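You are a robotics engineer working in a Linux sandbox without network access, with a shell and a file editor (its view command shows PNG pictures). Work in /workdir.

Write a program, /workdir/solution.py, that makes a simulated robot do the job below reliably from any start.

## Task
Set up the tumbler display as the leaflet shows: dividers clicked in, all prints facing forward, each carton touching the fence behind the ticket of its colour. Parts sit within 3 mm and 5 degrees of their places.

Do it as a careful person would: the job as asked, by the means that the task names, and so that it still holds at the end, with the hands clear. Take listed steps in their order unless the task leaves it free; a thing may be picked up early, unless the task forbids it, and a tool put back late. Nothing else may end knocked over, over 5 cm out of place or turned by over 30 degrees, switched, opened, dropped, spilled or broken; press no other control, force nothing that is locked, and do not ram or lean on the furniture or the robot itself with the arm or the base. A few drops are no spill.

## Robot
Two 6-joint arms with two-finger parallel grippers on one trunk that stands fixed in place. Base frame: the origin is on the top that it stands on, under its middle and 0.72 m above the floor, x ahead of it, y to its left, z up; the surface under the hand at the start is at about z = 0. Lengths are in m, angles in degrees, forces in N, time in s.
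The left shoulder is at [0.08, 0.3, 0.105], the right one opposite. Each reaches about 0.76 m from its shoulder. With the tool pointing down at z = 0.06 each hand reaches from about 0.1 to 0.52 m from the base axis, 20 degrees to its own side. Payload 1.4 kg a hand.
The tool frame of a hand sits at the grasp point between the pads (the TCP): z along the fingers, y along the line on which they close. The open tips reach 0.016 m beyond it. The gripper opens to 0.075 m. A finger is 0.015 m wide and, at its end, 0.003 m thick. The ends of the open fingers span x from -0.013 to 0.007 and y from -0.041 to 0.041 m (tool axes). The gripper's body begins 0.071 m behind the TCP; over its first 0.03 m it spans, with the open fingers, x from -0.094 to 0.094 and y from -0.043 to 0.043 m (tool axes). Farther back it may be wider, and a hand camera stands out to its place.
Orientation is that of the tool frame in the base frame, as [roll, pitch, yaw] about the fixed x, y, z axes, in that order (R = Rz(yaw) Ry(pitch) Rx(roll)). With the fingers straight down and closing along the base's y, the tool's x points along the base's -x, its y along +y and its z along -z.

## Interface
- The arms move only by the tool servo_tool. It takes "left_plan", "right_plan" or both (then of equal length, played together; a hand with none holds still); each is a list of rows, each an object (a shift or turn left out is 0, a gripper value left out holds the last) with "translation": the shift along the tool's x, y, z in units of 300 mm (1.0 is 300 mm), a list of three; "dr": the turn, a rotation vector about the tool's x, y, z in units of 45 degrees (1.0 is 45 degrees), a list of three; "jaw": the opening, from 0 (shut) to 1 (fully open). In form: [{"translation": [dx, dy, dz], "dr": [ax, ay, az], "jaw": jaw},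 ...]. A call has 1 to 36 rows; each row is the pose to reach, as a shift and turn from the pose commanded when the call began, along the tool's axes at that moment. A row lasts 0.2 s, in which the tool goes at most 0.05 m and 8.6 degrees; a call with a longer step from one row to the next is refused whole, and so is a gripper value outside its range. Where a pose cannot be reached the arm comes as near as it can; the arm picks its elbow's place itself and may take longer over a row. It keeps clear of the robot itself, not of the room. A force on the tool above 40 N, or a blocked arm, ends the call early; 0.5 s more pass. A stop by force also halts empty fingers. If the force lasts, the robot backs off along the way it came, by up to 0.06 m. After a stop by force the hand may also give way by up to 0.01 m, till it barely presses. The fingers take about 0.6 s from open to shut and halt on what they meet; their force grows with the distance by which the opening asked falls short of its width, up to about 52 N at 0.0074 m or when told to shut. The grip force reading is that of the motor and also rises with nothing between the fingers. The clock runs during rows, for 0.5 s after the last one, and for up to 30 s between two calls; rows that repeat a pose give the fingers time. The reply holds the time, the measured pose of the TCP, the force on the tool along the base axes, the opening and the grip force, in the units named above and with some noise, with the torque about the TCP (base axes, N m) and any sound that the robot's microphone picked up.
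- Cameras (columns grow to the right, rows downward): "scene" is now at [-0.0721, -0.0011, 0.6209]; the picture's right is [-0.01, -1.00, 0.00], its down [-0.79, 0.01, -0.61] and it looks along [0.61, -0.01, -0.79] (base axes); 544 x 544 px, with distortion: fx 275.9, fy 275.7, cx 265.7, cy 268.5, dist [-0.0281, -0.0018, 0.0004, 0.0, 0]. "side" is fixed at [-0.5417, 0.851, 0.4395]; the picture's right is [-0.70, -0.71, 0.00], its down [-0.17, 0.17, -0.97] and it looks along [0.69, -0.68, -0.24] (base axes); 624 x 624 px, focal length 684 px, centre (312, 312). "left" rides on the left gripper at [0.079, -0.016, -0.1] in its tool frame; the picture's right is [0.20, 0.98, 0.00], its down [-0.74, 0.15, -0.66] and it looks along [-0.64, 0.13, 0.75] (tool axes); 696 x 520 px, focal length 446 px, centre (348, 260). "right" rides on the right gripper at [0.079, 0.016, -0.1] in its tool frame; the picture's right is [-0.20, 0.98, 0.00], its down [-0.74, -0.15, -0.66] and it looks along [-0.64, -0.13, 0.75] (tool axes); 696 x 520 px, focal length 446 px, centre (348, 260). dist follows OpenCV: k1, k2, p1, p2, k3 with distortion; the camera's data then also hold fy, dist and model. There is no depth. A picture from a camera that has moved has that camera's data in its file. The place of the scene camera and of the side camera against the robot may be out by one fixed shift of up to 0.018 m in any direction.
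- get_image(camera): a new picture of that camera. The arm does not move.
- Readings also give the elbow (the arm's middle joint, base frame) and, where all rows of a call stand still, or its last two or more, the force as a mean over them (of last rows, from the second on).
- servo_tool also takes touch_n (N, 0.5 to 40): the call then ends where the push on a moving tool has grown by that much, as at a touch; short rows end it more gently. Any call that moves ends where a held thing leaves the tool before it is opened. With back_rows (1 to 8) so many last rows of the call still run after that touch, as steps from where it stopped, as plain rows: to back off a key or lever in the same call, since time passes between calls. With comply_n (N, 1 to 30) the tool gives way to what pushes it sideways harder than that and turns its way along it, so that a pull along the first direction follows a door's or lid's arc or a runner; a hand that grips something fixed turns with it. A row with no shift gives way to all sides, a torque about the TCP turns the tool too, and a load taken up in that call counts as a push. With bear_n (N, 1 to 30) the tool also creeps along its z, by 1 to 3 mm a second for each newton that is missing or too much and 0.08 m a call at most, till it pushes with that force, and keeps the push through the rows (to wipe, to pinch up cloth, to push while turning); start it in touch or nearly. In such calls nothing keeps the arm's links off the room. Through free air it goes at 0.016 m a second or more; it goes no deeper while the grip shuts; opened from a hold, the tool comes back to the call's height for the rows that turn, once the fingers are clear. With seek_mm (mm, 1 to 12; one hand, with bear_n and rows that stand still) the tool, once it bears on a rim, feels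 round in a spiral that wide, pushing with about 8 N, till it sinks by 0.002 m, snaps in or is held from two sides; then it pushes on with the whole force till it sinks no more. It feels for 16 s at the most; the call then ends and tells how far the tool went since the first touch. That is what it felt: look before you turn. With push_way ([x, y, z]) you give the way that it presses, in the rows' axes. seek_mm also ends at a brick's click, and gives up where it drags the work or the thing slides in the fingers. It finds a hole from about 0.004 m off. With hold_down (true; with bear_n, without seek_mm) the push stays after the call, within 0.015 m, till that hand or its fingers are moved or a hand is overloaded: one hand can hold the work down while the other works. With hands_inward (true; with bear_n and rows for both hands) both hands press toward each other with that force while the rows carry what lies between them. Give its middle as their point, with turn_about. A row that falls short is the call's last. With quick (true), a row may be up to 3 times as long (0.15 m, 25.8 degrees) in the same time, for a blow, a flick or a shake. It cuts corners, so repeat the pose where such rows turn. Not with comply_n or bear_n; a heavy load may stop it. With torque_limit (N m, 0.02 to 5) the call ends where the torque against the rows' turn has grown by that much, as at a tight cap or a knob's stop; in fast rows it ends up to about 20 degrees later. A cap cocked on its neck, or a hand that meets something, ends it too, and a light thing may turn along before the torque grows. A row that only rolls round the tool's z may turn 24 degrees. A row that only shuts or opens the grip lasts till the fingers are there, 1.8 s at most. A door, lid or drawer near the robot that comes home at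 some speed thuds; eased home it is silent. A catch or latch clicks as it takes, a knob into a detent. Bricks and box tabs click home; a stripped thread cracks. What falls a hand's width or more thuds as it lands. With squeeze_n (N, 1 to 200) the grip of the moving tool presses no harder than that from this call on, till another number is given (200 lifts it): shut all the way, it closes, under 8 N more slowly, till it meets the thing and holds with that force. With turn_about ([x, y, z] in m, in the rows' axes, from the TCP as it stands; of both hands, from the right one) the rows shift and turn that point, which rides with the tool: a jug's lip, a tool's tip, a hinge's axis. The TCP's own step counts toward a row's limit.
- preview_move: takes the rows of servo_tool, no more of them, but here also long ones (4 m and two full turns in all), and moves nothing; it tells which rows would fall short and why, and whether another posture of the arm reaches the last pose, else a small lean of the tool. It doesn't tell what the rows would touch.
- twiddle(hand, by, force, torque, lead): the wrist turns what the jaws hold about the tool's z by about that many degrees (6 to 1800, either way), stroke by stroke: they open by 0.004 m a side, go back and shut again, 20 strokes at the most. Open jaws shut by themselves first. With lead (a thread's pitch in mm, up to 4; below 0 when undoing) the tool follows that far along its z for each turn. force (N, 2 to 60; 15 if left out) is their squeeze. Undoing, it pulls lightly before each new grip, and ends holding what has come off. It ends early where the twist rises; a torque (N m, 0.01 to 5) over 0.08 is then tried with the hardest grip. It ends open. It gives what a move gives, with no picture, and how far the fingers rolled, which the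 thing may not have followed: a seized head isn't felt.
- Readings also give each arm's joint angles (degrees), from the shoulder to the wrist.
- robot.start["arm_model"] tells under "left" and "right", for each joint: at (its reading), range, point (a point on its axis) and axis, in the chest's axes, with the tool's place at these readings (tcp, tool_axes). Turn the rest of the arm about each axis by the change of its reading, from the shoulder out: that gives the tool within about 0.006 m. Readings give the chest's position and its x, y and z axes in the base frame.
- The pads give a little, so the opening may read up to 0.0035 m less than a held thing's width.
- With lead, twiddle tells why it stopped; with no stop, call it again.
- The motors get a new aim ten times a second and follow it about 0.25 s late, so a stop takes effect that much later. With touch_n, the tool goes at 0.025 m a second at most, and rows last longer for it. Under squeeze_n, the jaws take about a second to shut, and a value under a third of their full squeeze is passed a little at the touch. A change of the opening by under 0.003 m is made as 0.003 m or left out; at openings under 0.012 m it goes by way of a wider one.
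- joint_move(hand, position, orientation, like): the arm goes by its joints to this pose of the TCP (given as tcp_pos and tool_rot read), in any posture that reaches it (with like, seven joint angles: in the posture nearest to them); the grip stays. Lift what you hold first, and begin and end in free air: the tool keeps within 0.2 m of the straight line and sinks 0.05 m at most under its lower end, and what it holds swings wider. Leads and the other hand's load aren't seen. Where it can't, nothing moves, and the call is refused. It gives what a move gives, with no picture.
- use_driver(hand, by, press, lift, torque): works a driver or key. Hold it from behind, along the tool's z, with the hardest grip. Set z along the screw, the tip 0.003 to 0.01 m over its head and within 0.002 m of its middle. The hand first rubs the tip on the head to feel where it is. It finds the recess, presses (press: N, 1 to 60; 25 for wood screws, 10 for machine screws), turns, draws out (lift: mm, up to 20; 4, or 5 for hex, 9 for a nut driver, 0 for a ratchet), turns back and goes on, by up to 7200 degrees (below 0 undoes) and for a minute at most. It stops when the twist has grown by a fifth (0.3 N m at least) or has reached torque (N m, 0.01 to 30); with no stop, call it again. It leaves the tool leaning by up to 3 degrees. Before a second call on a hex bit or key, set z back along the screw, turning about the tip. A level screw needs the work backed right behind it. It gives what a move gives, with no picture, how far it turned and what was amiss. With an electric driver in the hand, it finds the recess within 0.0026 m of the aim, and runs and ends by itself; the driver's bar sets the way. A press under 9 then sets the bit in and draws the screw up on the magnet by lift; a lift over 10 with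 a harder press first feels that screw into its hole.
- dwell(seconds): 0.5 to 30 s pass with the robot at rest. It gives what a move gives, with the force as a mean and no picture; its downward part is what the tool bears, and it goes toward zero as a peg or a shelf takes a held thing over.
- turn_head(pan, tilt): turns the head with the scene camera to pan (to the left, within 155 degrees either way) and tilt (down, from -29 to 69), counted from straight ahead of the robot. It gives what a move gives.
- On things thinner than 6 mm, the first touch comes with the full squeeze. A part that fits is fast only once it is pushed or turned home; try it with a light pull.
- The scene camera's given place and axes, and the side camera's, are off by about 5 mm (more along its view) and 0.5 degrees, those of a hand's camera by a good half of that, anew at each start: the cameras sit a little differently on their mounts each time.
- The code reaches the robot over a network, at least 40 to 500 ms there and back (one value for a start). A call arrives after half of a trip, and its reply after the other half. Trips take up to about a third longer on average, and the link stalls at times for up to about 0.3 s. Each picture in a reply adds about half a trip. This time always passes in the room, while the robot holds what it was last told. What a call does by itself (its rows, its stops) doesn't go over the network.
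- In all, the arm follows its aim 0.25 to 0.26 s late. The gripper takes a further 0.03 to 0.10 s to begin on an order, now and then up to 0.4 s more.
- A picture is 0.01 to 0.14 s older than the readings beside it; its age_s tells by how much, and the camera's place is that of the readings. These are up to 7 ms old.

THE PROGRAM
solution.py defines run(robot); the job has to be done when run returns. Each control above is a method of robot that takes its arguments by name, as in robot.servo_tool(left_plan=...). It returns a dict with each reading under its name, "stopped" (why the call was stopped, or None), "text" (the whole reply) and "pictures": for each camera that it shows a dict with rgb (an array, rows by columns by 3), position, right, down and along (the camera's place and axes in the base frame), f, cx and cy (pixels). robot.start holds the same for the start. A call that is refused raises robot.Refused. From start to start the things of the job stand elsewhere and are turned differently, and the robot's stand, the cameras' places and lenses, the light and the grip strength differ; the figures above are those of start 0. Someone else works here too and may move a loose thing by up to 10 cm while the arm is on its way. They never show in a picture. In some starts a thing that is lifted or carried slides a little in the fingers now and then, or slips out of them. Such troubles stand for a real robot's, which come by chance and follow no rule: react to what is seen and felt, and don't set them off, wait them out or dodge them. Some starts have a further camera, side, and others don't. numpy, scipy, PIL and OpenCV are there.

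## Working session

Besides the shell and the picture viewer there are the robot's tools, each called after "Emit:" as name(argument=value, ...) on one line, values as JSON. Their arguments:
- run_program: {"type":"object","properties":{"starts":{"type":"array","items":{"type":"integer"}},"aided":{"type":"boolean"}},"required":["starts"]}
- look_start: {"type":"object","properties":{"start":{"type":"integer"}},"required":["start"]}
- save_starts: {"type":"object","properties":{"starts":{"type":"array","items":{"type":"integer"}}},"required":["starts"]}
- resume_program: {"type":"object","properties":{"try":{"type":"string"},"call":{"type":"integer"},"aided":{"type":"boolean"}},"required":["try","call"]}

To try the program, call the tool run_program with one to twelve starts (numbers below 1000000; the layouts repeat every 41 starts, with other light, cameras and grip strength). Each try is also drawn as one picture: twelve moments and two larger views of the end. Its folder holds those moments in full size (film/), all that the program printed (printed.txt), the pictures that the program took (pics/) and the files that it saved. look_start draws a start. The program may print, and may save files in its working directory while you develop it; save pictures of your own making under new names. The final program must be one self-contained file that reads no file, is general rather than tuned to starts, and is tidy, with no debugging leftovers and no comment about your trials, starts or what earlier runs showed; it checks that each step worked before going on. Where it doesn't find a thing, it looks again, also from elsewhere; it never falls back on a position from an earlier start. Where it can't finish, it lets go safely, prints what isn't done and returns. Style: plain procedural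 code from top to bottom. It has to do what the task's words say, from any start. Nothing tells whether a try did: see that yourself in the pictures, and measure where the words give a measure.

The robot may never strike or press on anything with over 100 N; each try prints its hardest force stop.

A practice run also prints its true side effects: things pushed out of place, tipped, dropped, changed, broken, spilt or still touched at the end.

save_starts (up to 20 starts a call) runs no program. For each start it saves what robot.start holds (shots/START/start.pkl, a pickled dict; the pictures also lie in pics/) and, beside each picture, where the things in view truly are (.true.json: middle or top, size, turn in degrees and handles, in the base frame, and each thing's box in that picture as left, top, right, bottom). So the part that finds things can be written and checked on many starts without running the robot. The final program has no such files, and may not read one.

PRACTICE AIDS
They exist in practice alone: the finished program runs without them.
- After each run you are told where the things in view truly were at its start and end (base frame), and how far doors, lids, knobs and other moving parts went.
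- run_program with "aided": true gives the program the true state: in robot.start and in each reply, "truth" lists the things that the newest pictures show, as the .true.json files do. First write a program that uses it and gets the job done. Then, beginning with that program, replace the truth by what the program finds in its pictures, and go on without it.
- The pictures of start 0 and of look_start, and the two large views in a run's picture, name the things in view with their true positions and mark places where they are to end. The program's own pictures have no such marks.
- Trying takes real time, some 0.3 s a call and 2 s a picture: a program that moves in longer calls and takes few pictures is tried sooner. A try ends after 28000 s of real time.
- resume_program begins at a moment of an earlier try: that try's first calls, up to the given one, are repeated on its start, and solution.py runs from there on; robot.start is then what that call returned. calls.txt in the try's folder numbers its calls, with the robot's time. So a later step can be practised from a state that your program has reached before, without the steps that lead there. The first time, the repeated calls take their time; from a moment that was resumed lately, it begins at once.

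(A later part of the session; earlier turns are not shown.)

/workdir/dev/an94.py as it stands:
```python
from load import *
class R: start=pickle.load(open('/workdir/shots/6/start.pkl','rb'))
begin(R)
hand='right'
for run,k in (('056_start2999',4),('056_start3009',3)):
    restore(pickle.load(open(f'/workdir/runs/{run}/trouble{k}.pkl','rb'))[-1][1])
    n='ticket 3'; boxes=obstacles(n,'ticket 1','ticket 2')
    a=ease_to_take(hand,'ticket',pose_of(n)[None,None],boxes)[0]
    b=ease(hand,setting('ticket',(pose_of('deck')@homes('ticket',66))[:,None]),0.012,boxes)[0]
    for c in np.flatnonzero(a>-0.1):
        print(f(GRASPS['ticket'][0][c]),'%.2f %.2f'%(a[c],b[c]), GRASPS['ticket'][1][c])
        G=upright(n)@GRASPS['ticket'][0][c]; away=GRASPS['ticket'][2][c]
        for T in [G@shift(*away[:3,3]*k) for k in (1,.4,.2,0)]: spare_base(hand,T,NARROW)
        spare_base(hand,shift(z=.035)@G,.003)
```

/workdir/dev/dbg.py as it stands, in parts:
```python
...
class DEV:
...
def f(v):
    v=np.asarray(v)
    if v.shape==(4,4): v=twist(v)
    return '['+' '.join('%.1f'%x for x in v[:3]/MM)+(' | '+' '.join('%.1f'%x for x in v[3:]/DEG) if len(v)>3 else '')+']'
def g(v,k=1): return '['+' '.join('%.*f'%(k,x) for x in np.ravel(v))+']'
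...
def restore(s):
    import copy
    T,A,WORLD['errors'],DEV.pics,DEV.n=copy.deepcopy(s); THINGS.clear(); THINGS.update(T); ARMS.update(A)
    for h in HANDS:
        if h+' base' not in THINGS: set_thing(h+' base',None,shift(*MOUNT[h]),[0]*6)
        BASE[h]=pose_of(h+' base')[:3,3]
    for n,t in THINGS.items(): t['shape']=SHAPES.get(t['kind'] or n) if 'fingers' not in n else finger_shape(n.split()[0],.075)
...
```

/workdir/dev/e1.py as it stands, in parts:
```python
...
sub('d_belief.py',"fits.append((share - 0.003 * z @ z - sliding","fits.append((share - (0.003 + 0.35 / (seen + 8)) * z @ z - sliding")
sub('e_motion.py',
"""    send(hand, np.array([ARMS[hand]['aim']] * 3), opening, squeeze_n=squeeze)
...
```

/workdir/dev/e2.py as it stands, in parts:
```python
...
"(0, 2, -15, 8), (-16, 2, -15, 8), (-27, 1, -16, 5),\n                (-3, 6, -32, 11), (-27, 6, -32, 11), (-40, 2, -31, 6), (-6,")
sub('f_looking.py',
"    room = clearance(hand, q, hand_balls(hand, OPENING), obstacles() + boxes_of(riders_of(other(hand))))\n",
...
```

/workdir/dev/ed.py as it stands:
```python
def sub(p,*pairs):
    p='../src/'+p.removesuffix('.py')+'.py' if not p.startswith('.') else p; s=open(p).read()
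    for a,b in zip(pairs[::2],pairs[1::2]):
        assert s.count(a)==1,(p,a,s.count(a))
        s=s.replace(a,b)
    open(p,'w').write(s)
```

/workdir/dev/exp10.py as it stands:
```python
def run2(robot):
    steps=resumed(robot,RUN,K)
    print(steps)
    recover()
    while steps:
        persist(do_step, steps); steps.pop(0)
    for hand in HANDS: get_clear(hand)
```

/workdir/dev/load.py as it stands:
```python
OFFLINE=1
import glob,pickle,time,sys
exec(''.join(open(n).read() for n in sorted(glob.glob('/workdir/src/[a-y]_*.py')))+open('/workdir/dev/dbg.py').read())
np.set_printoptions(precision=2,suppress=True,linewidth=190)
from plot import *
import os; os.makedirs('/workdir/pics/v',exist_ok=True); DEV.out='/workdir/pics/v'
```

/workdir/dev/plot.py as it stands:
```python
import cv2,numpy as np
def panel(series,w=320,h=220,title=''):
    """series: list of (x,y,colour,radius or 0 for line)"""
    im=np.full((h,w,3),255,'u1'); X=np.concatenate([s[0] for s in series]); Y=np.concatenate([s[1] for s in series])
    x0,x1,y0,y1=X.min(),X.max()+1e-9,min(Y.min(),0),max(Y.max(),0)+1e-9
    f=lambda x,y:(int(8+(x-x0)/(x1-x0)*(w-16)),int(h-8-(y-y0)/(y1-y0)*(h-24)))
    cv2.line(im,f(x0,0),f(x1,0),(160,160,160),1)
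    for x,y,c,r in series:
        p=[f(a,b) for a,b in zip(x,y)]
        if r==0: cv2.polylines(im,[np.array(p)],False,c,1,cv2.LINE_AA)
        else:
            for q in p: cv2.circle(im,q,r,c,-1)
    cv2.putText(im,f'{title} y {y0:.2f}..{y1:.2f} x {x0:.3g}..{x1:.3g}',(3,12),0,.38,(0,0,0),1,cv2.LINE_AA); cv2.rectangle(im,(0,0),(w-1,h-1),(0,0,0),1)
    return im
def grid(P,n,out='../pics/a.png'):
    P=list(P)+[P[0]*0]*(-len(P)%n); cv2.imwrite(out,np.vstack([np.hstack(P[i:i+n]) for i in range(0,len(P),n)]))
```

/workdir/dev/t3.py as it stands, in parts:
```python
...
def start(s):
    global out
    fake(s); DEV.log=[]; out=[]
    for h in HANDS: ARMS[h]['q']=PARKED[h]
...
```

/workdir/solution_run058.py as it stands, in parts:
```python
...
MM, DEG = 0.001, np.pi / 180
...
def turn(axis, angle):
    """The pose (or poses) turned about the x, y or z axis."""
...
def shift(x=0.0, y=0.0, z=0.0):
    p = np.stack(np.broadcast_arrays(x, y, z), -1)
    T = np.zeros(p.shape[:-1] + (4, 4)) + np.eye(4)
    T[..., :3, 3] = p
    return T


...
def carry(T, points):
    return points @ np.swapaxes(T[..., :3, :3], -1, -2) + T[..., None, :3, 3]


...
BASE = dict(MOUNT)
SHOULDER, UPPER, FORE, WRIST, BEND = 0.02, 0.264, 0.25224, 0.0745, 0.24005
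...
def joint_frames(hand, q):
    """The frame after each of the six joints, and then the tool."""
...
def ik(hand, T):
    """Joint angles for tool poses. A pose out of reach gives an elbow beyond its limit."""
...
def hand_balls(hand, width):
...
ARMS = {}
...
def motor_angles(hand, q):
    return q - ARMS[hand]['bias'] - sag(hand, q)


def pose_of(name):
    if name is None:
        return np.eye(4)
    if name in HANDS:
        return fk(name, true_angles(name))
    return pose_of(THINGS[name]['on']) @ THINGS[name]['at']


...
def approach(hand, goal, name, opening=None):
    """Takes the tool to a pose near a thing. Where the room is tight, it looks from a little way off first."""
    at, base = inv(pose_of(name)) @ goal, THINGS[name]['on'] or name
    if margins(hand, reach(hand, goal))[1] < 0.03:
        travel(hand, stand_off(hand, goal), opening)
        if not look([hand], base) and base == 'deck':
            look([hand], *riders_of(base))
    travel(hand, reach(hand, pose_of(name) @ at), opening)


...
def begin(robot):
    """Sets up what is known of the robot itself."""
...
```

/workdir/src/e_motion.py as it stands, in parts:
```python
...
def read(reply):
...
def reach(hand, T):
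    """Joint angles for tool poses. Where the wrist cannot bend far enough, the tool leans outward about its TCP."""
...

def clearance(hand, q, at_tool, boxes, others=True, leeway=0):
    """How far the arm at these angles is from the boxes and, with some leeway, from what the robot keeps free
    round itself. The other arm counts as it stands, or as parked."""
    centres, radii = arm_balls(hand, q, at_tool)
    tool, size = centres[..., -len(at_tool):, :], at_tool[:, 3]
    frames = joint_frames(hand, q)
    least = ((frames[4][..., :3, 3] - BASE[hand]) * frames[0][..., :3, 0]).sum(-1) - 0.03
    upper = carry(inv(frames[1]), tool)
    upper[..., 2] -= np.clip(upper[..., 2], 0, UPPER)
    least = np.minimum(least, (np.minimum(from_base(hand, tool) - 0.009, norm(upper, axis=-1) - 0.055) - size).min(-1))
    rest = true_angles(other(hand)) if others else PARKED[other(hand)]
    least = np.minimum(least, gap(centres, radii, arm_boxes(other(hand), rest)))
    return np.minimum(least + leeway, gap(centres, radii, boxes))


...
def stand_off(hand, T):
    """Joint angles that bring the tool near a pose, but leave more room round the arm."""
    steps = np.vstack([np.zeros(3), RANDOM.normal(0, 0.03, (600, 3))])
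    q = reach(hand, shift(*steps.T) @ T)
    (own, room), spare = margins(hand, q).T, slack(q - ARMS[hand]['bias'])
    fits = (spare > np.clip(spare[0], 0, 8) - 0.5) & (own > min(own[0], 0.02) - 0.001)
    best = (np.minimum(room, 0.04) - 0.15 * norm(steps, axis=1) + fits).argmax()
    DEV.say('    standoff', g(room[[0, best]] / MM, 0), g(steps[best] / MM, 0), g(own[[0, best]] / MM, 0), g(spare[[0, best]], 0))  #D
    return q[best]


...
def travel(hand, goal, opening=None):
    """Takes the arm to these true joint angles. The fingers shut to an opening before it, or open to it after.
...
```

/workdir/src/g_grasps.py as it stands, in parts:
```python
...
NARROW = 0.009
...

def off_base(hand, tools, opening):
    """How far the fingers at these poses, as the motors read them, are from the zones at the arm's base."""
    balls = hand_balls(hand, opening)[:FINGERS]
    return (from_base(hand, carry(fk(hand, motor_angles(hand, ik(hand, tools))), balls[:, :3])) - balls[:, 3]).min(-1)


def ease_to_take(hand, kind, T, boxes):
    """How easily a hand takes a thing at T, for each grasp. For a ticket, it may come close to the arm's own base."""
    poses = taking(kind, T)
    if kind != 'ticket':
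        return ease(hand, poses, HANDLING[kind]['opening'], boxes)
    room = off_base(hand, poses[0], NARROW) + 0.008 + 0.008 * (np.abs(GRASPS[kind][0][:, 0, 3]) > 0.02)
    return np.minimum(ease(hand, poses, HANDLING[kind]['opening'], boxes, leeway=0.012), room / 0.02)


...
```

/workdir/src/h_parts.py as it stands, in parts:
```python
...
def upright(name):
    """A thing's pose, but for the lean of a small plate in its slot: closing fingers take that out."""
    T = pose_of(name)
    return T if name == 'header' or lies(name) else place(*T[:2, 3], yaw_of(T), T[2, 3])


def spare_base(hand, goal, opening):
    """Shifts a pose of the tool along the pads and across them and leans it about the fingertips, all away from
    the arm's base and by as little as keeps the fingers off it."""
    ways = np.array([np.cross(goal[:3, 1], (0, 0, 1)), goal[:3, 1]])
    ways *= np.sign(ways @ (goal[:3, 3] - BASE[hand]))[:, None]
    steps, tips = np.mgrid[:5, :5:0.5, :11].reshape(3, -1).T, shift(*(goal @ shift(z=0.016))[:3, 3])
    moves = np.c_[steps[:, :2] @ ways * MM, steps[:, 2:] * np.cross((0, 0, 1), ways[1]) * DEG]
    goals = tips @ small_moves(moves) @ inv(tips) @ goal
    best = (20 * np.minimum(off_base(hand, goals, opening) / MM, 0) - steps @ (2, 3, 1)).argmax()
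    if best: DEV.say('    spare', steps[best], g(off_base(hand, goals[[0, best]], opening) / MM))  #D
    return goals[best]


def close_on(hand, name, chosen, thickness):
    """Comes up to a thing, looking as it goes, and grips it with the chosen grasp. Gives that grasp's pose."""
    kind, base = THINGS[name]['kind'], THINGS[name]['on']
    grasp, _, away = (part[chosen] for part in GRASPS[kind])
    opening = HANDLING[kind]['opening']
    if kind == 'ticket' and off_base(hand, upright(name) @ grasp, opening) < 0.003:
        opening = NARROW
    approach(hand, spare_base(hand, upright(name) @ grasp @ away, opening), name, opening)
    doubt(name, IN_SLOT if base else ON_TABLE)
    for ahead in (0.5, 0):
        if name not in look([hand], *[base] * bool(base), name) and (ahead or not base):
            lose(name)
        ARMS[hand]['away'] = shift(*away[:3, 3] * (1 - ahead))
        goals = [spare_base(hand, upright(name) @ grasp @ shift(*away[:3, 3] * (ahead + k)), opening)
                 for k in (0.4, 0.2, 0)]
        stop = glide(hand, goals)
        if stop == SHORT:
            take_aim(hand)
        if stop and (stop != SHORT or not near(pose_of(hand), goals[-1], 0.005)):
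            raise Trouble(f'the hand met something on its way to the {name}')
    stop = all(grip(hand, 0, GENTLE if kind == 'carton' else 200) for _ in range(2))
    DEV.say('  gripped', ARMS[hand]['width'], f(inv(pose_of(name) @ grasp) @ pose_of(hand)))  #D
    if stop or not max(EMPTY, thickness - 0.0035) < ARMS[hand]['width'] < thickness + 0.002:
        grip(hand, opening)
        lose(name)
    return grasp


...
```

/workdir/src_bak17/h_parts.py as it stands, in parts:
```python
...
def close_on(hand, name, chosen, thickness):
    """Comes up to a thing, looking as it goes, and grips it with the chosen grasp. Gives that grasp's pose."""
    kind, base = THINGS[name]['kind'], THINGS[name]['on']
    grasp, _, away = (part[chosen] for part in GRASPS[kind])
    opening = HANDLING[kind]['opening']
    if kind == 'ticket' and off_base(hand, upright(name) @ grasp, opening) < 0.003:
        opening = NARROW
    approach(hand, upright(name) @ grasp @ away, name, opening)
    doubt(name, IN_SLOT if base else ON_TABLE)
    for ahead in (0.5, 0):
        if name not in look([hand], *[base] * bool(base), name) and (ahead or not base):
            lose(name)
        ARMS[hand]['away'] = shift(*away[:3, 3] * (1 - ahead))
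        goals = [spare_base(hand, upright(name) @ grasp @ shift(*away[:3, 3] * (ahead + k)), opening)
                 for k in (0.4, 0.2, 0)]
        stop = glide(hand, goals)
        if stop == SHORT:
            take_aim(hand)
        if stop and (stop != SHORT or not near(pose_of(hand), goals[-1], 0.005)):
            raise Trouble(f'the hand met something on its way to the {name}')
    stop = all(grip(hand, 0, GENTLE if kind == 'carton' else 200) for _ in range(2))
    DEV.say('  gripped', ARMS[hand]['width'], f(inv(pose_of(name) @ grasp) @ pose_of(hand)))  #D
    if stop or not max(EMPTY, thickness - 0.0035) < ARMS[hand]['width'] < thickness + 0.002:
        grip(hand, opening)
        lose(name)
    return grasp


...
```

```bash
cd /workdir; sed -n 476,600p runs/060_start2999/out.txt | cut -c1-230; ls runs/060_start2999 | head -30; sed -n 1,140p dev/dbg.py
```

```text
    v116 scene deck MISS 0.81/17 z=2.5 [1.1 -9.8 0.0 | 0.0 0.0 0.5]
  deck ease [0.38] 0.8668497975016037
PLAN ticket 3 66 0.09888375677875971 right [24.0 0.0 35.0 | -0.0 -155.0 -0.0]
    standoff [10 40] [6 -29 30] [-18 -2] [21 13]
    travel right 3 gap [19 94 88 94 24] [18.6] [-74 0 127 77 -7 15] [17] room [19]
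    arrive [-1.1 0.3 -1.9 | 0.2 -0.1 -0.3]
    v117 right ticket rack ok 0.88/104 z=1.6 [10.8 4.4 1.6 | -0.2 -0.1 0.2]
    offlook ticket rack [10.0 5.4 -2.0] base [10.2 -7.6 0.1] bias [-0.4 -0.4 -0.4 1.8 -1.0 -2.6]
    travel right 3 gap [40 43 53 46 10] [10.4] [-73 -5 140 70 -7 15] [37] room [10]
  stopped: None ["right hand out of reach, approached as far as the arm can: row 6 (row 6: the arm would meet the robot's body; short by 0.006 m and 1.0 degrees)"]
    arrive [-2.3 1.8 -5.2 | -0.2 -1.1 -0.4]
    travel right 3 gap [14 13 12 11 10] [10.4] [-73 -5 140 70 -7 15] [37] room [10]
  stopped: None ["right hand out of reach, approached as far as the arm can: row 1 (row 1: the arm would meet the robot's body; short by 0.006 m and 1.0 degrees)"]
    arrive [-2.3 1.8 -5.2 | -0.2 -1.1 -0.4]
    travel right 3 gap [14 13 12 11 10] [10.4] [-73 -5 140 70 -7 15] [37] room [10]
  stopped: None ["right hand out of reach, approached as far as the arm can: row 1 (row 1: the arm would meet the robot's body; short by 0.006 m and 1.0 degrees)"]
    arrive [-2.3 1.8 -5.2 | -0.2 -1.1 -0.4]
RAISE 1 the arm did not get there @ do_step fetch take close_on approach travel call 380
Trouble: the arm did not get there
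    travel right 3 gap [14 59 65 91 87] [14.0] [-25 -30 72 48 0 0] [35] room [14]
    arrive [-2.0 -1.9 -3.8 | 0.3 -0.5 0.2]
    v118 scene deck MISS 0.41/390 z=1.0 [0.1 3.4 0.0 | 0.0 -0.0 -0.1]
    v118 scene leaflet stand ok 0.82/459 z=0.3 [-0.0 -0.0 -0.0 | 0.0 -0.0 -0.0]
    v119 scene deck MISS 0.40/390 z=1.0 [0.3 3.3 0.0 | 0.0 -0.0 -0.1]
    v119 scene leaflet stand ok 0.82/458 z=0.3 [-0.0 0.0 -0.0 | 0.0 -0.0 -0.0]
  deck ease [0.24] 0.6937788568779074
PLAN ticket 3 66 -0.126261000351658 right [24.0 0.0 35.0 | -0.0 -150.0 -0.0]
    spare [0. 0. 8.] [-5.7 0.2]
    standoff [10 41] [-0 -15 37] [-11 -5] [18 8]
    travel right 3 gap [76 75 60 54 24] [24.0] [-71 1 128 82 -3 21] [29] room [41]
    arrive [0.7 0.4 -0.8 | 0.2 0.2 -0.2]
    v120 right ticket rack ok 0.87/167 z=0.5 [-1.1 1.0 -1.9 | 0.1 -0.1 -0.2]
    offlook ticket rack [-1.5 1.4 1.5] base [10.9 -6.3 2.0] bias [-0.4 -0.5 -0.4 1.8 -1.0 -2.8]
    travel right 3 gap [33 40 36 29 10] [10.2] [-70 3 137 71 -4 22] [36] room [10]
    arrive [-0.0 0.4 0.0 | -0.1 -0.0 0.1]
    v121 right ticket rack ok 0.83/128 z=1.1 [-1.9 -0.2 0.4 | -0.1 0.0 0.0]
    v121 right ticket 3 ok 0.88/52 z=0.3 [0.1 0.0 -0.2 | 0.1 -0.1 -0.1]
    spare [ 0.  0. 10.] [-6.7 0.7]
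    spare [ 0.  1. 10.] [-8.4 0.2]
    spare [ 0.  2. 10.] [-9.4 0.4]
    v122 right ticket rack ok 0.82/127 z=0.9 [0.4 0.1 -0.2 | -0.0 -0.2 0.2]
    v122 right ticket 3 ok 0.86/53 z=0.5 [-0.1 0.0 0.0 | 0.0 0.3 -0.1]
    spare [ 0.   2.5 10. ] [-9.9 0.4]
    spare [ 0.   2.5 10. ] [-9.9 0.2]
    spare [ 0.  4. 10.] [-9.7 -0.0]
  gripped 0.0 [-11.2 9.1 -5.6 | 7.8 -3.3 4.6]
RAISE 2 the ticket 3 is not where it was @ persist do_step fetch take close_on lose call 392
Trouble: the ticket 3 is not where it was
  stopped: None ["right hand out of reach, approached as far as the arm can: row 2 (row 2: the arm would meet the robot's body; short by 0.005 m and 1.0 degrees)"]
    travel right 3 gap [6 54 90 93 94] [6.1] [-25 -30 72 48 0 0] [45] room [6]
    arrive [1.9 -0.6 1.2 | 0.2 0.0 -0.0]
    v123 scene deck MISS 0.40/390 z=1.0 [-0.2 3.3 0.0 | 0.0 -0.0 -0.1]
    v123 scene leaflet stand ok 0.83/459 z=0.3 [-0.0 0.0 -0.0 | 0.0 -0.0 -0.0]
    watch right ('ticket 3', 'ticket rack') 2 [15.45 19.49]
    travel right 1 gap [53 87 87 90 28] [28.5] [-70 -22 127 79 -17 79] [0] room [28]
    arrive [0.8 -1.9 -1.4 | -0.1 0.0 -0.1]
    v124 right ticket rack ok 0.79/216 z=1.5 [1.7 1.8 -4.0 | 0.7 0.3 -0.1]
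    v124 right ticket 3 ok 0.86/55 z=1.4 [-2.9 0.8 0.6 | -0.2 1.8 -0.5]
    v125 scene deck MISS 0.46/175 z=0.3 [-0.6 0.8 0.0 | 0.0 -0.0 0.0]
    v125 scene leaflet stand ok 0.83/459 z=0.3 [-0.0 0.0 -0.0 | 0.0 -0.0 -0.0]
  deck ease [0.01] 0.12017081851554802
PLAN ticket 3 66 -0.6538019095309998 right [24.0 0.0 35.0 | -0.0 -155.0 -0.0]
    spare [ 0.  0. 10.] [-7.7 0.2]
    standoff [19 39] [-9 -9 35] [-39 -9] [20 10]
    travel right 3 gap [29 56 63 60 24] [24.0] [-69 -5 133 79 -1 24] [38] room [29]
  stopped: None ["right hand out of reach, approached as far as the arm can: row 12 (row 12: the arm would meet the robot's body; short by 0.011 m and 3.0 degrees)"]
    arrive [-6.3 4.8 -8.8 | -1.8 -1.6 1.0]
    travel right 3 gap [31 29 27 25 24] [24.0] [-69 -5 133 79 -1 24] [38] room [35]
  stopped: None ["right hand out of reach, approached as far as the arm can: row 1 (row 1: the arm would meet the robot's body; short by 0.013 m and 3.0 degrees)"]
    arrive [-6.3 4.8 -8.8 | -1.7 -1.5 1.0]
    travel right 3 gap [31 29 27 25 24] [24.0] [-69 -5 133 79 -1 24] [38] room [35]
  stopped: None ["right hand out of reach, approached as far as the arm can: row 1 (row 1: the arm would meet the robot's body; short by 0.013 m and 3.0 degrees)"]
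    arrive [-6.3 4.8 -8.8 | -1.7 -1.5 1.0]
RAISE 3 the arm did not get there @ do_step fetch take close_on approach travel call 404
Trouble: the arm did not get there
    travel right 3 gap [24 60 90 95 84] [24.0] [-25 -30 72 48 0 0] [32] room [39]
    arrive [1.2 1.1 -2.3 | -0.2 -0.0 0.1]
    v126 scene deck MISS 0.42/390 z=0.9 [-0.8 3.0 0.0 | 0.0 -0.0 -0.1]
    v126 scene leaflet stand ok 0.83/459 z=0.3 [-0.0 0.0 -0.0 | 0.0 -0.0 -0.0]
    v127 scene deck MISS 0.41/390 z=1.0 [-0.8 3.1 0.0 | 0.0 -0.0 -0.1]
    v127 scene leaflet stand ok 0.83/459 z=0.3 [-0.0 0.0 -0.0 | 0.0 -0.0 -0.0]
  deck ease [0.01] 0.12123155565704534
PLAN ticket 3 66 -0.7333366809041896 right [24.0 0.0 35.0 | -0.0 -150.0 -0.0]
    spare [ 0.   0.5 10. ] [-7.5 0.4]
    standoff [10 41] [-1 -26 32] [-10 -5] [19 10]
    travel right 3 gap [78 98 65 44 24] [24.0] [-70 4 128 79 -2 23] [29] room [35]
    arrive [-1.2 0.7 -2.1 | -0.2 -0.4 -0.1]
    v128 right ticket rack ok 0.76/149 z=1.4 [-2.3 -0.7 4.3 | 0.6 0.0 -0.3]
    offlook ticket rack [-2.9 -1.7 -4.9] base [6.7 -3.9 3.2] bias [-0.2 -0.2 -0.3 1.0 -1.9 -3.1]
    travel right 3 gap [29 38 38 28 10] [10.3] [-67 4 136 71 -4 25] [31] room [10]
    arrive [0.5 -0.4 -0.5 | -0.0 0.1 0.2]
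    v129 right ticket rack ok 0.74/130 z=0.9 [-1.4 0.6 -0.1 | 0.1 0.0 0.0]
    v129 right ticket 3 ok 0.85/53 z=1.1 [0.9 0.4 -0.5 | 0.8 -1.3 0.3]
    spare [0. 0. 7.] [-5.2 0.0]
    spare [0. 0. 9.] [-6.7 0.2]
    spare [ 0.  0. 10.] [-7.5 0.2]
    v130 right ticket rack ok 0.73/143 z=0.4 [0.1 0.1 -0.1 | 0.0 -0.1 0.0]
    v130 right ticket 3 ok 0.82/61 z=1.2 [-0.2 0.4 1.7 | -0.3 0.2 -0.2]
    spare [ 0.  0. 10.] [-7.1 0.5]
    spare [ 0.   0.5 10. ] [-6.9 0.1]
    spare [ 0.  2. 10.] [-7.4 0.3]
  gripped 0.0022 [-1.4 3.2 -1.1 | 8.9 -0.9 4.4]
    v131 right ticket 3 ok 0.96/56 z=0.6 [-0.3 0.0 1.1 | 0.2 0.1 0.0]
  ways [10.0 11.3] 1 -1 [2.4 3.5]
    standoff [18 28] [5 7 10] [149 149] [11 8]
    travel right 3 gap [24 37 91 63 28] [23.4] [34 25 99 81 32 -75] [41] room [23]
    arrive [1.3 1.3 0.7 | 0.0 -0.3 0.3]
    v132 right deck ok 0.74/113 z=2.4 [10.0 1.3 -6.6 | 1.0 -0.5 0.2]
    offlook deck [-9.8 -0.2 7.6] base [8.6 -7.4 7.2] bias [-0.5 -0.9 -0.0 0.7 -1.4 -2.9]
    travel right 3 gap [27 24 22 21 18] [17.7] [35 25 103 78 32 -74] [0] room [18]
    arrive [1.2 1.3 0.1 | 0.4 -0.0 0.1]
    watch left ('ticket 3', 'deck') 200 [12.08 12.92 14.51]
    travel left 0 gap [53 115 118 37 40] [36.9] [-58 -35 158 8 16 -61] [0] room [40]
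    arrive [-3.2 -1.8 -0.7 | 0.5 -0.2 0.2]
    v133 left  deck ok 0.75/350 z=1.5 [5.1 -3.0 -0.2 | 0.1 0.1 -0.5]
    v134 right deck ok 0.79/116 z=0.6 [0.2 -0.0 -0.1 | 0.2 -0.1 -0.0]
    v134 right ticket 3 ok 0.92/56 z=0.5 [-0.2 -0.0 0.6 | -0.1 0.4 -0.1]
    v135 left  ticket 3 ok 0.77/41 z=2.5 [2.5 -0.5 -3.3 | 0.4 0.1 0.1]
  offset [-6.8 3.7 38.5 | 16.5 7.7 1.2] sd [0.7 0.3 0.7 | 0.4 0.8 0.3] [array([-0.3,  0. ,  0.6])]
  TRUE ticket 3 in deck [63.3 -77.9 65.0] believed [62.0 -77.6 66.7] tilt 18 yaw 2 [0.044, 0.087]
    v136 left  deck ok 0.76/348 z=0.5 [0.2 0.1 0.1 | -0.0 0.0 -0.0]
    v137 right deck ok 0.75/101 z=1.0 [-0.6 0.7 1.4 | 0.2 0.1 -0.1]
    v137 right ticket 3 ok 0.96/57 z=0.4 [0.1 0.1 0.2 | 0.1 -0.1 0.0]
    v138 left  ticket 3 ok 0.85/36 z=0.6 [0.2 -0.1 -0.4 | 0.1 0.1 0.1]
  offset [-5.0 2.4 19.6 | 16.7 7.2 1.2] sd [0.7 0.2 0.6 | 0.4 0.8 0.3] [array([1.2, 2.6, 0.4])]
calls.txt
film
film.png
log.pkl
out.txt
pics
printed.txt
solution.py
trouble1.pkl
trouble2.pkl
trouble3.pkl
v001.jpg
v002.jpg
v003.jpg
v004.jpg
v005.jpg
v006.jpg
v007.jpg
v008.jpg
v009.jpg
v010.jpg
v011.jpg
v012.jpg
v013.jpg
v014.jpg
v015.jpg
v016.jpg
v017.jpg
v018.jpg
v019.jpg
import os,pickle,time
class DEV:
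    n=0; last=None; im=None; log=[]; out='.'; quiet=False; truth=None
    def draw(im,view,model,T,boxes,col,scale=1):
        k,uv,n=in_sight(view,model,T,boxes)
        for u in uv: cv2.circle(im,tuple((((u+.5)*scale-.5)*16).astype(int)),12,col,-1,cv2.LINE_AA,4)
    def image(view,scale=1):
        im=np.clip(view['rgb'][...,::-1],0,255).astype('u1').copy()
        return cv2.resize(im,None,fx=scale,fy=scale,interpolation=cv2.INTER_CUBIC)
    def located(view,name,m,T0,T1,boxes,share,seen,z,found):
        if view['rgb'] is not DEV.last: DEV.last=view['rgb']; DEV.n+=1; DEV.im=DEV.image(view); DEV.row=0
        if not found: DEV.draw(DEV.im,view,m,T0,boxes,(255,0,255))
        DEV.draw(DEV.im,view,m,T1,boxes,(0,255,0) if found else (0,0,255)); DEV.row+=1
        cv2.putText(DEV.im,f'{DEV.n} {name} {share:.2f} {seen} z{norm(z):.1f}',(4,len(DEV.im)-16*DEV.row+10),0,.5,(0,255,255),1,cv2.LINE_AA)
        cv2.imwrite(f'{DEV.out}/v{DEV.n:03d}.jpg',DEV.im)
        v=twist(inv(T0)@T1)
        if not DEV.quiet: print(f'    v{DEV.n} {view["camera"][:5]} {name} {"ok" if found else "MISS"} {share:.2f}/{seen} z={norm(z):.1f}',f(v))
def f(v):
    v=np.asarray(v)
    if v.shape==(4,4): v=twist(v)
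    return '['+' '.join('%.1f'%x for x in v[:3]/MM)+(' | '+' '.join('%.1f'%x for x in v[3:]/DEG) if len(v)>3 else '')+']'
def g(v,k=1): return '['+' '.join('%.*f'%(k,x) for x in np.ravel(v))+']'
def _sent(hand,part,opening,options,reply):
    DEV.log.append(('move',hand,np.vstack([ARMS[hand]['aim'],part]),ARMS[hand]['q'],opening,options,{k:v for k,v in reply.items() if k!='truth'}))
    if reply.get('truth'): DEV.truth=reply['truth']
DEV.sent=_sent
DEV.say=lambda *a:print(*a,flush=True)
def _true(x):
    return place(*x['centre'][:2],x['yaw']*DEG+(np.pi/2 if 'divider' in x['name'] else 0),x['centre'][2])
def _check(name):
    tr=WORLD['robot'].truth if hasattr(WORLD['robot'],'truth') else None
    if not tr: return
    D=[x for x in tr if 'deck' in x['name']]; k=THINGS[name]['kind']; c=pose_of(name)@shift(z=SIZE[k][2]/2e3)
    X=[x for x in tr if k in x['name']]
    if not D or not X: return
    x=min(X,key=lambda x:norm(x['centre']-c[:3,3])); D=place(*D[0]['centre'][:2],D[0]['yaw']*DEG)
    print('  TRUE',name,'in deck',f((inv(D)@_true(x))[:3,3]),'believed',f((inv(pose_of('deck'))@c)[:3,3]),'tilt',x['tilt'],'yaw',round(np.degrees(yaw_of(inv(D)@_true(x)))),x['foot_top_z'])
DEV.check=_check
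def _end():
    tr=WORLD['robot'].get_image(camera='scene').get('truth') or []
    D=[place(*x['centre'][:2],x['yaw']*DEG) for x in tr if 'deck' in x['name']]
    for x in tr if D else []: print('END',x['name'],f((inv(D[0])@_true(x))[:3,3]),'tilt',x['tilt'],'yaw',round(np.degrees(yaw_of(inv(D[0])@_true(x)))))
DEV.end=_end
DEV.trail=[]; DEV.placed={}
def _felt(way,start,held):
    k=int(np.abs(way).argmax()); t=np.array(DEV.trail); DEV.trail=[]
    print('  feel',g(way,0),'from',f(start),'to',f(t[-1,:3]*MM),'held' if held else 'free',len(t))
    print('    trail',' '.join('%.1f%s/%.1f'%(r[k],'' if k==2 else ',%.1f'%r[2],r[3]) for r in t))
DEV.felt=_felt
def _moved(tr):
    D=[place(*x['centre'][:2],x['yaw']*DEG) for x in tr if 'deck' in x['name']]
    for x in tr if D else []:
        p=(inv(D[0])@_true(x))[:3,3]/MM; z=[v for k,v in (('carton',81),('ticket',26),('fence',25),('divider',36)) if k in x['name']]
        if z and abs(p[0])<110 and abs(p[1])<86 and abs(p[2]-z[0])<2:
            key=(x['name'],round(p[0]/33)); v=np.r_[p[:2],x['tilt']]; old=DEV.placed.get(key)
            if old is None or (np.abs(v-old)>(2.4,2.2,2.5)).any():
                if old is not None: print('  MOVED',key,g(old),'->',g(v),'v',DEV.n)
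                DEV.placed[key]=v
class Spy:
    def __init__(s,r): s.r=r; s.truth=r.start.get('truth'); s.start=r.start; s.Refused=r.Refused
    def __getattr__(s,k):
        def call(**kw):
            r=getattr(s.r,k)(**kw)
            DEV.pics+=k=='get_image'
            if k=='get_image' and r.get('truth'): s.truth=r['truth']; _moved(s.truth)
            return r
        return call
def setup_truth(robot):
    begin(robot if isinstance(robot,Spy) else Spy(robot))
    add_truth(robot.start['truth'])
def add_truth(tr):
    O={}
    for x in tr: O.setdefault(x['name'],[]).append(place(*x['centre'][:2],x['yaw']*DEG))
    def add(n,k,on,T,s):
        if n not in THINGS: set_thing(n,on,T,s,kind=k,shape=SHAPES[k])
    F=(4,4,.1,.02,.02,1)
    if 'display deck' in O: add('deck','deck',None,O['display deck'][0],F)
    if 'header board' in O:
        H=O['header board'][0]; add('header rack','header rack',None,H,F); add('header','header','header rack',shift(z=.005),IN_SLOT); add('fence','fence','header rack',shift(0,-.046,.005),IN_SLOT)
        add('divider rack','divider rack',None,H@place(.03,-.174,np.pi/2),F)
        for i in range(4): add(f'divider {i+1}','divider','divider rack',shift(0,.04*i-.06,.006),IN_SLOT)
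        add('ticket rack','ticket rack',None,H@shift(.58,-.214),F)
        for c,x in (('blue',-.062),('yellow',0),('pink',.062)): add(f'ticket {round(x/.062)+2}','ticket','ticket rack',shift(x,0,.005),IN_SLOT); THINGS[f'ticket {round(x/.062)+2}']['colour']=c
    for i,T in enumerate(O.get('little tumbler carton',[])): add(list(LANES)[i]+' carton','carton',None,T,F); THINGS[list(LANES)[i]+' carton'].update(colour=list(LANES)[i],votes=np.array([1.,0,0,0]))
    if 'leaflet' in O and 'leaflet' not in THINGS: set_thing('leaflet',None,O['leaflet'][0]@shift(0,-.094)@LEAFLET_LEAN,(4,4,4,1,1,1),kind='leaflet',shape=SHAPES['leaflet'])
def run(robot):
    import traceback,sys
    old=sys.stdout; sys.stdout=open('out.txt','w',buffering=1)
    try: run2(Spy(robot)); DEV.end()
    except Exception: traceback.print_exc(file=sys.stdout); print('CRASH'); old.write(traceback.format_exc()[-200:])
    finally: pickle.dump(DEV.log,open('log.pkl','wb')); sys.stdout=old
DEV.pics=0; DEV.ring=[]; DEV.troubles=0
def snapshot():
    import copy
    return copy.deepcopy(({n:{k:v for k,v in t.items() if k!='shape'} for n,t in THINGS.items()},{h:dict(a,heard='') for h,a in ARMS.items()},WORLD['errors'],DEV.pics,DEV.n))
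def restore(s):
    import copy
    T,A,WORLD['errors'],DEV.pics,DEV.n=copy.deepcopy(s); THINGS.clear(); THINGS.update(T); ARMS.update(A)
    for h in HANDS:
        if h+' base' not in THINGS: set_thing(h+' base',None,shift(*MOUNT[h]),[0]*6)
        BASE[h]=pose_of(h+' base')[:3,3]
    for n,t in THINGS.items(): t['shape']=SHAPES.get(t['kind'] or n) if 'fingers' not in n else finger_shape(n.split()[0],.075)
_take_view=take_view
def take_view(eye):
    DEV.ring=DEV.ring[-11:]+[(eye,snapshot())]
    return _take_view(eye)
def _trouble(self,*a):
    Exception.__init__(self,*a)
    if 'OFFLINE' in globals(): return
    import traceback
    DEV.troubles+=1; print('RAISE',DEV.troubles,*a,'@',' '.join(x.name for x in traceback.extract_stack()[-7:-1]),'call',len(DEV.log)+DEV.pics)
    if DEV.troubles<12: pickle.dump(DEV.ring+[('now',snapshot())],open(f'trouble{DEV.troubles}.pkl','wb'))
Trouble.__init__=_trouble

def doubt_between(name, on, T):
    A = outward(inv(T)) @ (errors_of(name) - errors_of(on))
    return A @ WORLD['errors'] @ A.T
```

```bash
cd /workdir/dev; cat > an95.py <<'E'
from load import *
class R: start=pickle.load(open('/workdir/shots/6/start.pkl','rb'))
begin(R)
hand='right'
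def parts(T):
    q=ik(hand,T); b=hand_balls(hand,NARROW); fr=joint_frames(hand,q); tool=carry(fr[6],b[:,:3])
    up=carry(inv(fr[1]),tool); up[...,2]-=np.clip(up[...,2],0,UPPER); d=norm(up,axis=-1)-0.055-b[:,3]
    qm=motor_angles(hand,q); fr=joint_frames(hand,qm); tool2=carry(fr[6],b[:,:3])
    up=carry(inv(fr[1]),tool2); up[...,2]-=np.clip(up[...,2],0,UPPER); d2=norm(up,axis=-1)-0.055-b[:,3]
    return 'q %s upper %.0f (ball %d) motor %.0f base %.1f'%(g(q/DEG,0),d.min()/MM,d.argmin(),d2.min()/MM,off_base(hand,T,NARROW)/MM)
for k in (1,2,3):
    restore(pickle.load(open(f'/workdir/runs/060_start2999/trouble{k}.pkl','rb'))[-1][1])
    n='ticket 3'; print(k,f(pose_of(n)),f(BASE[hand]), 'now',parts(pose_of(hand)))
    for a in (25,30,35,40):
        for x in (54,24):
            G=upright(n)@shift(x*MM,0,.035)@turn(1,np.pi+a*DEG)
            print('  ',a,x,parts(G),' | ',parts(G@shift(z=.016)@turn(0,10*DEG)@shift(z=-.016)))
E
python3 an95.py
```

```text
1 [123.0 -318.5 5.0 | -0.1 0.1 -90.4] [70.2 -307.6 105.1] now q [-73 -6 139 70 -7 15] upper -4 (ball 41) motor 2 base -0.2
   25 54 q [-73 -5 140 70 -7 15] upper -6 (ball 41) motor 0 base -5.1  |  q [-64 -2 137 71 -2 23] upper 10 (ball 41) motor 17 base 3.5
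   25 24 q [-70 -12 145 71 -8 18] upper -13 (ball 24) motor -8 base -8.5  |  q [-60 -8 143 72 -4 27] upper -6 (ball 18) motor -0 base -1.4
   30 54 q [-74 0 138 71 -8 14] upper -6 (ball 41) motor 1 base -5.7  |  q [-66 3 136 72 -3 21] upper 9 (ball 41) motor 16 base 3.2
   30 24 q [-72 -6 144 71 -9 16] upper -9 (ball 41) motor -3 base -8.8  |  q [-62 -2 142 72 -5 25] upper -2 (ball 18) motor 4 base -2.8
   35 54 q [-75 6 136 72 -9 13] upper -5 (ball 41) motor 1 base -5.5  |  q [-67 8 134 74 -4 19] upper 8 (ball 41) motor 15 base 3.3
   35 24 q [-73 -1 143 72 -10 15] upper -10 (ball 41) motor -4 base -11.9  |  q [-63 3 140 73 -6 22] upper 2 (ball 18) motor 8 base -4.1
   40 54 q [-76 11 135 74 -9 11] upper -5 (ball 41) motor 1 base -5.2  |  q [-68 13 132 75 -5 17] upper 8 (ball 41) motor 14 base 3.4
   40 24 q [-74 5 141 72 -11 13] upper -11 (ball 41) motor -6 base -11.8  |  q [-64 8 139 73 -7 20] upper 4 (ball 41) motor 10 base -5.3
2 [123.0 -318.5 4.9 | 0.0 0.1 -90.6] [71.4 -304.5 108.5] now q [-65 -3 140 71 -4 27] upper 7 (ball 18) motor 13 base 1.6
   25 54 q [-74 -4 140 69 -7 15] upper -7 (ball 41) motor -0 base -6.1  |  q [-65 -1 137 70 -1 23] upper 9 (ball 41) motor 16 base 2.7
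   25 24 q [-71 -11 145 70 -8 18] upper -11 (ball 24) motor -6 base -9.2  |  q [-61 -7 143 70 -3 27] upper -3 (ball 18) motor 2 base -0.9
   30 54 q [-75 1 138 70 -8 13] upper -7 (ball 41) motor 0 base -5.8  |  q [-67 4 136 71 -2 21] upper 9 (ball 41) motor 15 base 2.9
   30 24 q [-72 -5 144 70 -9 16] upper -10 (ball 41) motor -4 base -9.7  |  q [-63 -1 142 71 -4 24] upper 1 (ball 18) motor 7 base -2.1
   35 54 q [-76 7 136 71 -8 12] upper -6 (ball 41) motor 1 base -5.4  |  q [-68 9 134 73 -3 19] upper 8 (ball 41) motor 15 base 3.1
   35 24 q [-73 1 143 71 -10 14] upper -11 (ball 41) motor -5 base -11.8  |  q [-64 4 140 72 -6 22] upper 5 (ball 18) motor 10 base -3.3
   40 54 q [-77 12 134 73 -9 11] upper -5 (ball 41) motor 2 base -5.0  |  q [-69 14 132 74 -4 17] upper 7 (ball 41) motor 14 base 2.8
   40 24 q [-74 6 141 71 -10 13] upper -12 (ball 41) motor -6 base -11.3  |  q [-65 9 139 73 -7 19] upper 3 (ball 41) motor 9 base -4.5
3 [123.7 -315.6 5.2 | 1.2 1.6 -91.0] [68.7 -306.8 111.9] now q [-70 -5 131 79 -1 24] upper 19 (ball 6) motor 26 base 1.8
   25 54 q [-73 -5 141 68 -7 16] upper -5 (ball 41) motor 0 base -7.7  |  q [-64 -1 139 69 -2 24] upper 11 (ball 41) motor 17 base 1.5
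   25 24 q [-70 -12 147 69 -9 19] upper -15 (ball 24) motor -11 base -9.7  |  q [-59 -7 144 70 -4 28] upper -7 (ball 24) motor -2 base -3.3
   30 54 q [-74 1 139 69 -8 15] upper -5 (ball 41) motor 0 base -7.5  |  q [-65 4 137 70 -3 22] upper 10 (ball 41) motor 16 base 1.5
   30 24 q [-71 -6 145 69 -10 17] upper -9 (ball 24) motor -5 base -13.0  |  q [-61 -2 143 70 -5 26] upper -1 (ball 24) motor 3 base -4.6
   35 54 q [-75 6 137 70 -9 13] upper -5 (ball 41) motor 0 base -7.3  |  q [-67 9 135 72 -4 20] upper 9 (ball 41) motor 15 base 1.6
   35 24 q [-72 0 144 70 -11 16] upper -9 (ball 41) motor -4 base -14.0  |  q [-63 4 141 71 -7 23] upper 3 (ball 18) motor 8 base -5.8
   40 54 q [-76 12 136 72 -10 12] upper -4 (ball 41) motor 1 base -7.1  |  q [-68 14 133 73 -5 18] upper 9 (ball 41) motor 14 base 1.8
   40 24 q [-73 6 142 70 -11 14] upper -10 (ball 41) motor -5 base -13.7  |  q [-64 9 140 71 -8 21] upper 5 (ball 41) motor 10 base -6.9
```

```bash
cd /workdir/dev; python3 - <<'E'
from ed import sub
import re
s=open('../src/h_parts.py').read()
i=s.index('def spare_base'); j=s.index('def close_on')
open('../src/h_parts.py','w').write(s[:i]+s[j:])
s=open('../src/g_grasps.py').read()
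i=s.index('def off_base'); j=s.index('def ease_to_take')
ob=s[i:j]
open('../src/g_grasps.py','w').write(s[:i]+s[j:])
sub('e_motion','def clearance(hand', ob+'''def spare_base(hand, goal, opening):
    """Shifts a pose of the tool and leans it about the fingertips, by as little as keeps the fingers off the base."""
    x, y, lean = np.mgrid[-4:5:2, -4.5:5:0.75, -14:15].reshape(3, -1)
    goals = goal @ shift(x * MM, y * MM, 0.016) @ turn(0, lean * DEG) @ shift(z=-0.016)
    costs = 2 * np.abs(x) + 4 * np.abs(y) + np.abs(lean) - 20 * np.minimum(off_base(hand, goals, opening) / MM, 0)
    if costs.min(): DEV.say('    spare', g(np.c_[x, y, lean][costs.argmin()]), g(off_base(hand, np.array([goal, goals[costs.argmin()]]), opening) / MM))  #D
    return goals[costs.argmin()]


def clearance(hand''', '(own > min(own[0], 0.02) - 0.001)','(own > np.clip(own[0], 0.005, 0.02) - 0.001)')
sub('h_parts','approach(hand, spare_base(hand, upright(name) @ grasp @ away, opening), name, opening)','approach(hand, upright(name) @ grasp @ away, name, opening)')
sub('f_looking','''    travel(hand, reach(hand, pose_of(name) @ at), opening)
''','''    travel(hand, reach(hand, spare_base(hand, pose_of(name) @ at, opening or ARMS[hand]['width'])), opening)
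''')
E
cat >> an95.py <<'E'
            spare_base(hand,G,NARROW)
        G=upright(n)@shift(36*MM,0,.035)@turn(1,np.pi+a*DEG); spare_base(hand,G,NARROW)
E
python3 an95.py | grep -v " q " | paste - - - ; python3 an94.py | tail -18;  echo "RUN='056_start2999';K=4" > /tmp/r.py; python3 build.py res.py /tmp/r.py exp10.py; grep -n "def shift" -A8 ../src/a_geometry.py
```

```text
    spare [0.0 0.0 6.0] [-5.1 0.1]	    spare [-2.0 0.8 9.0] [-8.5 0.1]	    spare [0.0 0.0 9.0] [-6.9 0.7]
    spare [0.0 0.0 7.0] [-5.7 0.6]	    spare [-4.0 1.5 8.0] [-8.8 0.2]	    spare [0.0 0.0 10.0] [-8.6 0.6]
    spare [0.0 0.0 7.0] [-5.5 0.7]	    spare [-4.0 3.0 8.0] [-11.9 -0.0]	    spare [0.0 0.0 10.0] [-9.2 0.1]
    spare [0.0 0.0 6.0] [-5.2 -0.0]	    spare [-4.0 4.5 9.0] [-11.8 0.0]	    spare [0.0 0.0 11.0] [-9.4 0.7]
    spare [0.0 0.0 7.0] [-6.1 0.1]	    spare [-2.0 0.0 10.0] [-9.2 0.2]	    spare [0.0 0.0 11.0] [-9.3 0.8]
    spare [0.0 0.0 7.0] [-5.8 0.3]	    spare [-4.0 0.0 11.0] [-9.7 0.1]	    spare [0.0 0.0 11.0] [-9.9 0.4]
    spare [0.0 0.0 7.0] [-5.4 0.7]	    spare [0.0 4.5 7.0] [-11.8 0.0]	    spare [0.0 0.0 11.0] [-10.1 0.1]
    spare [0.0 0.0 6.0] [-5.0 0.1]	    spare [-2.0 4.5 9.0] [-11.3 -0.0]	    spare [0.0 0.0 12.0] [-10.2 0.8]
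    spare [0.0 0.0 9.0] [-7.7 0.5]	    spare [-4.0 1.5 11.0] [-9.7 0.1]	    spare [0.0 0.0 10.0] [-9.0 0.4]
    spare [0.0 0.0 9.0] [-7.5 0.6]	    spare [-4.0 3.0 11.0] [-13.0 0.0]	    spare [0.0 0.0 11.0] [-9.4 0.8]
    spare [0.0 0.0 9.0] [-7.3 0.7]	    spare [-4.0 4.5 11.0] [-14.0 -0.0]	    spare [0.0 0.0 11.0] [-9.8 0.3]
    spare [0.0 0.0 8.0] [-7.1 0.0]	    spare [-4.0 4.5 14.0] [-13.7 -0.8]	    spare [0.0 0.0 12.0] [-10.1 0.2]
[24.0 0.0 35.0 | -0.0 -155.0 -0.0] 0.27 1.00 1.1775510204081634
    spare [0.0 0.0 1.0] [-0.8 -0.0]
    spare [0.0 0.8 2.0] [-2.2 0.0]
    spare [0.0 4.5 0.0] [-3.8 0.0]
    spare [0.0 0.8 0.0] [-0.5 0.2]
[24.0 0.0 35.0 | -0.0 -150.0 -0.0] 0.23 1.00 1.2336734693877551
    spare [0.0 0.0 1.0] [-0.3 0.4]
    spare [-2.0 0.0 2.0] [-1.9 -0.0]
    spare [-4.0 3.0 0.0] [-4.1 0.1]
    spare [-2.0 0.0 0.0] [-0.7 0.1]
[24.0 0.0 35.0 | -0.0 -145.0 -0.0] 0.19 0.93 1.3
    spare [0.0 1.5 1.0] [-1.6 -0.0]
    spare [-2.0 4.5 0.0] [-4.3 0.3]
    spare [0.0 1.5 0.0] [-0.9 0.4]
[24.0 0.0 35.0 | -0.0 -140.0 -0.0] 0.14 0.78 1.376530612244898
    spare [-2.0 0.8 1.0] [-1.7 -0.0]
    spare [-2.0 4.5 1.0] [-4.5 0.1]
    spare [0.0 1.5 0.0] [-1.1 0.3]
35:def shift(x=0.0, y=0.0, z=0.0):
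36-    p = np.stack(np.broadcast_arrays(x, y, z), -1)
37-    T = np.zeros(p.shape[:-1] + (4, 4)) + np.eye(4)
38-    T[..., :3, 3] = p
39-    return T
40-
41-
42-def place(x, y, yaw, z=0.0):
43-    return shift(x, y, z) @ turn(2, yaw)
```

Emit:
resume_program(try="056_start2999", call=1021, aided=true)

```text
start 2999: the program ran to its end; ended at 2796 s after 748 calls; force stops 0; side effects: none; picture: runs/061_start2999/film.png
truly, at the start (base frame, m): display deck middle [0.28, -0.102, 0.019], turned -59.0 degrees; front fence middle [0.288, 0.2, 0.023], turned -90.0 degrees; header board middle [0.334, 0.2, 0.1], turned -90.0 degrees; little tumbler carton middle [0.219, -0.387, 0.063], turned 109.0 degrees; yellow price ticket middle [0.12, -0.38, 0.024], turned -90.0 degrees; little tumbler carton middle [0.31, -0.411, 0.063], turned -177.0 degrees; pink price ticket middle [0.12, -0.442, 0.024], turned -90.0 degrees; little tumbler carton middle [0.178, -0.304, 0.063], turned 94.0 degrees; blue price ticket middle [0.12, -0.318, 0.024], turned -90.0 degrees; lane divider middle [0.16, 0.23, 0.034], turned -90.0 degrees; lane divider middle [0.16, 0.19, 0.034], turned -90.0 degrees; lane divider middle [0.16, 0.15, 0.034], turned -90.0 degrees; lane divider middle [0.16, 0.11, 0.034], turned -90.0 degrees; tumbler shipping case middle [0.55, 0.41, 0.068], turned -87.0 degrees
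truly, at the end (base frame, m): display deck middle [0.262, -0.35, 0.019], turned 117.0 degrees; front fence middle [0.308, -0.327, 0.025], turned -63.0 degrees; header board middle [0.2, -0.382, 0.102], turned 117.0 degrees; little tumbler carton middle [0.308, -0.399, 0.081], turned 119.0 degrees; yellow price ticket middle [0.359, -0.375, 0.026], turned 117.0 degrees; little tumbler carton middle [0.28, -0.339, 0.081], turned 116.0 degrees; pink price ticket middle [0.329, -0.316, 0.026], turned 117.0 degrees; little tumbler carton middle [0.251, -0.279, 0.081], turned 116.0 degrees; blue price ticket middle [0.3, -0.258, 0.026], turned 117.0 degrees; lane divider middle [0.21, -0.266, 0.036], turned -63.0 degrees; lane divider middle [0.24, -0.325, 0.036], turned -63.0 degrees; lane divider middle [0.3, -0.442, 0.036], turned 117.0 degrees; lane divider middle [0.27, -0.384, 0.036], turned 117.0 degrees
```

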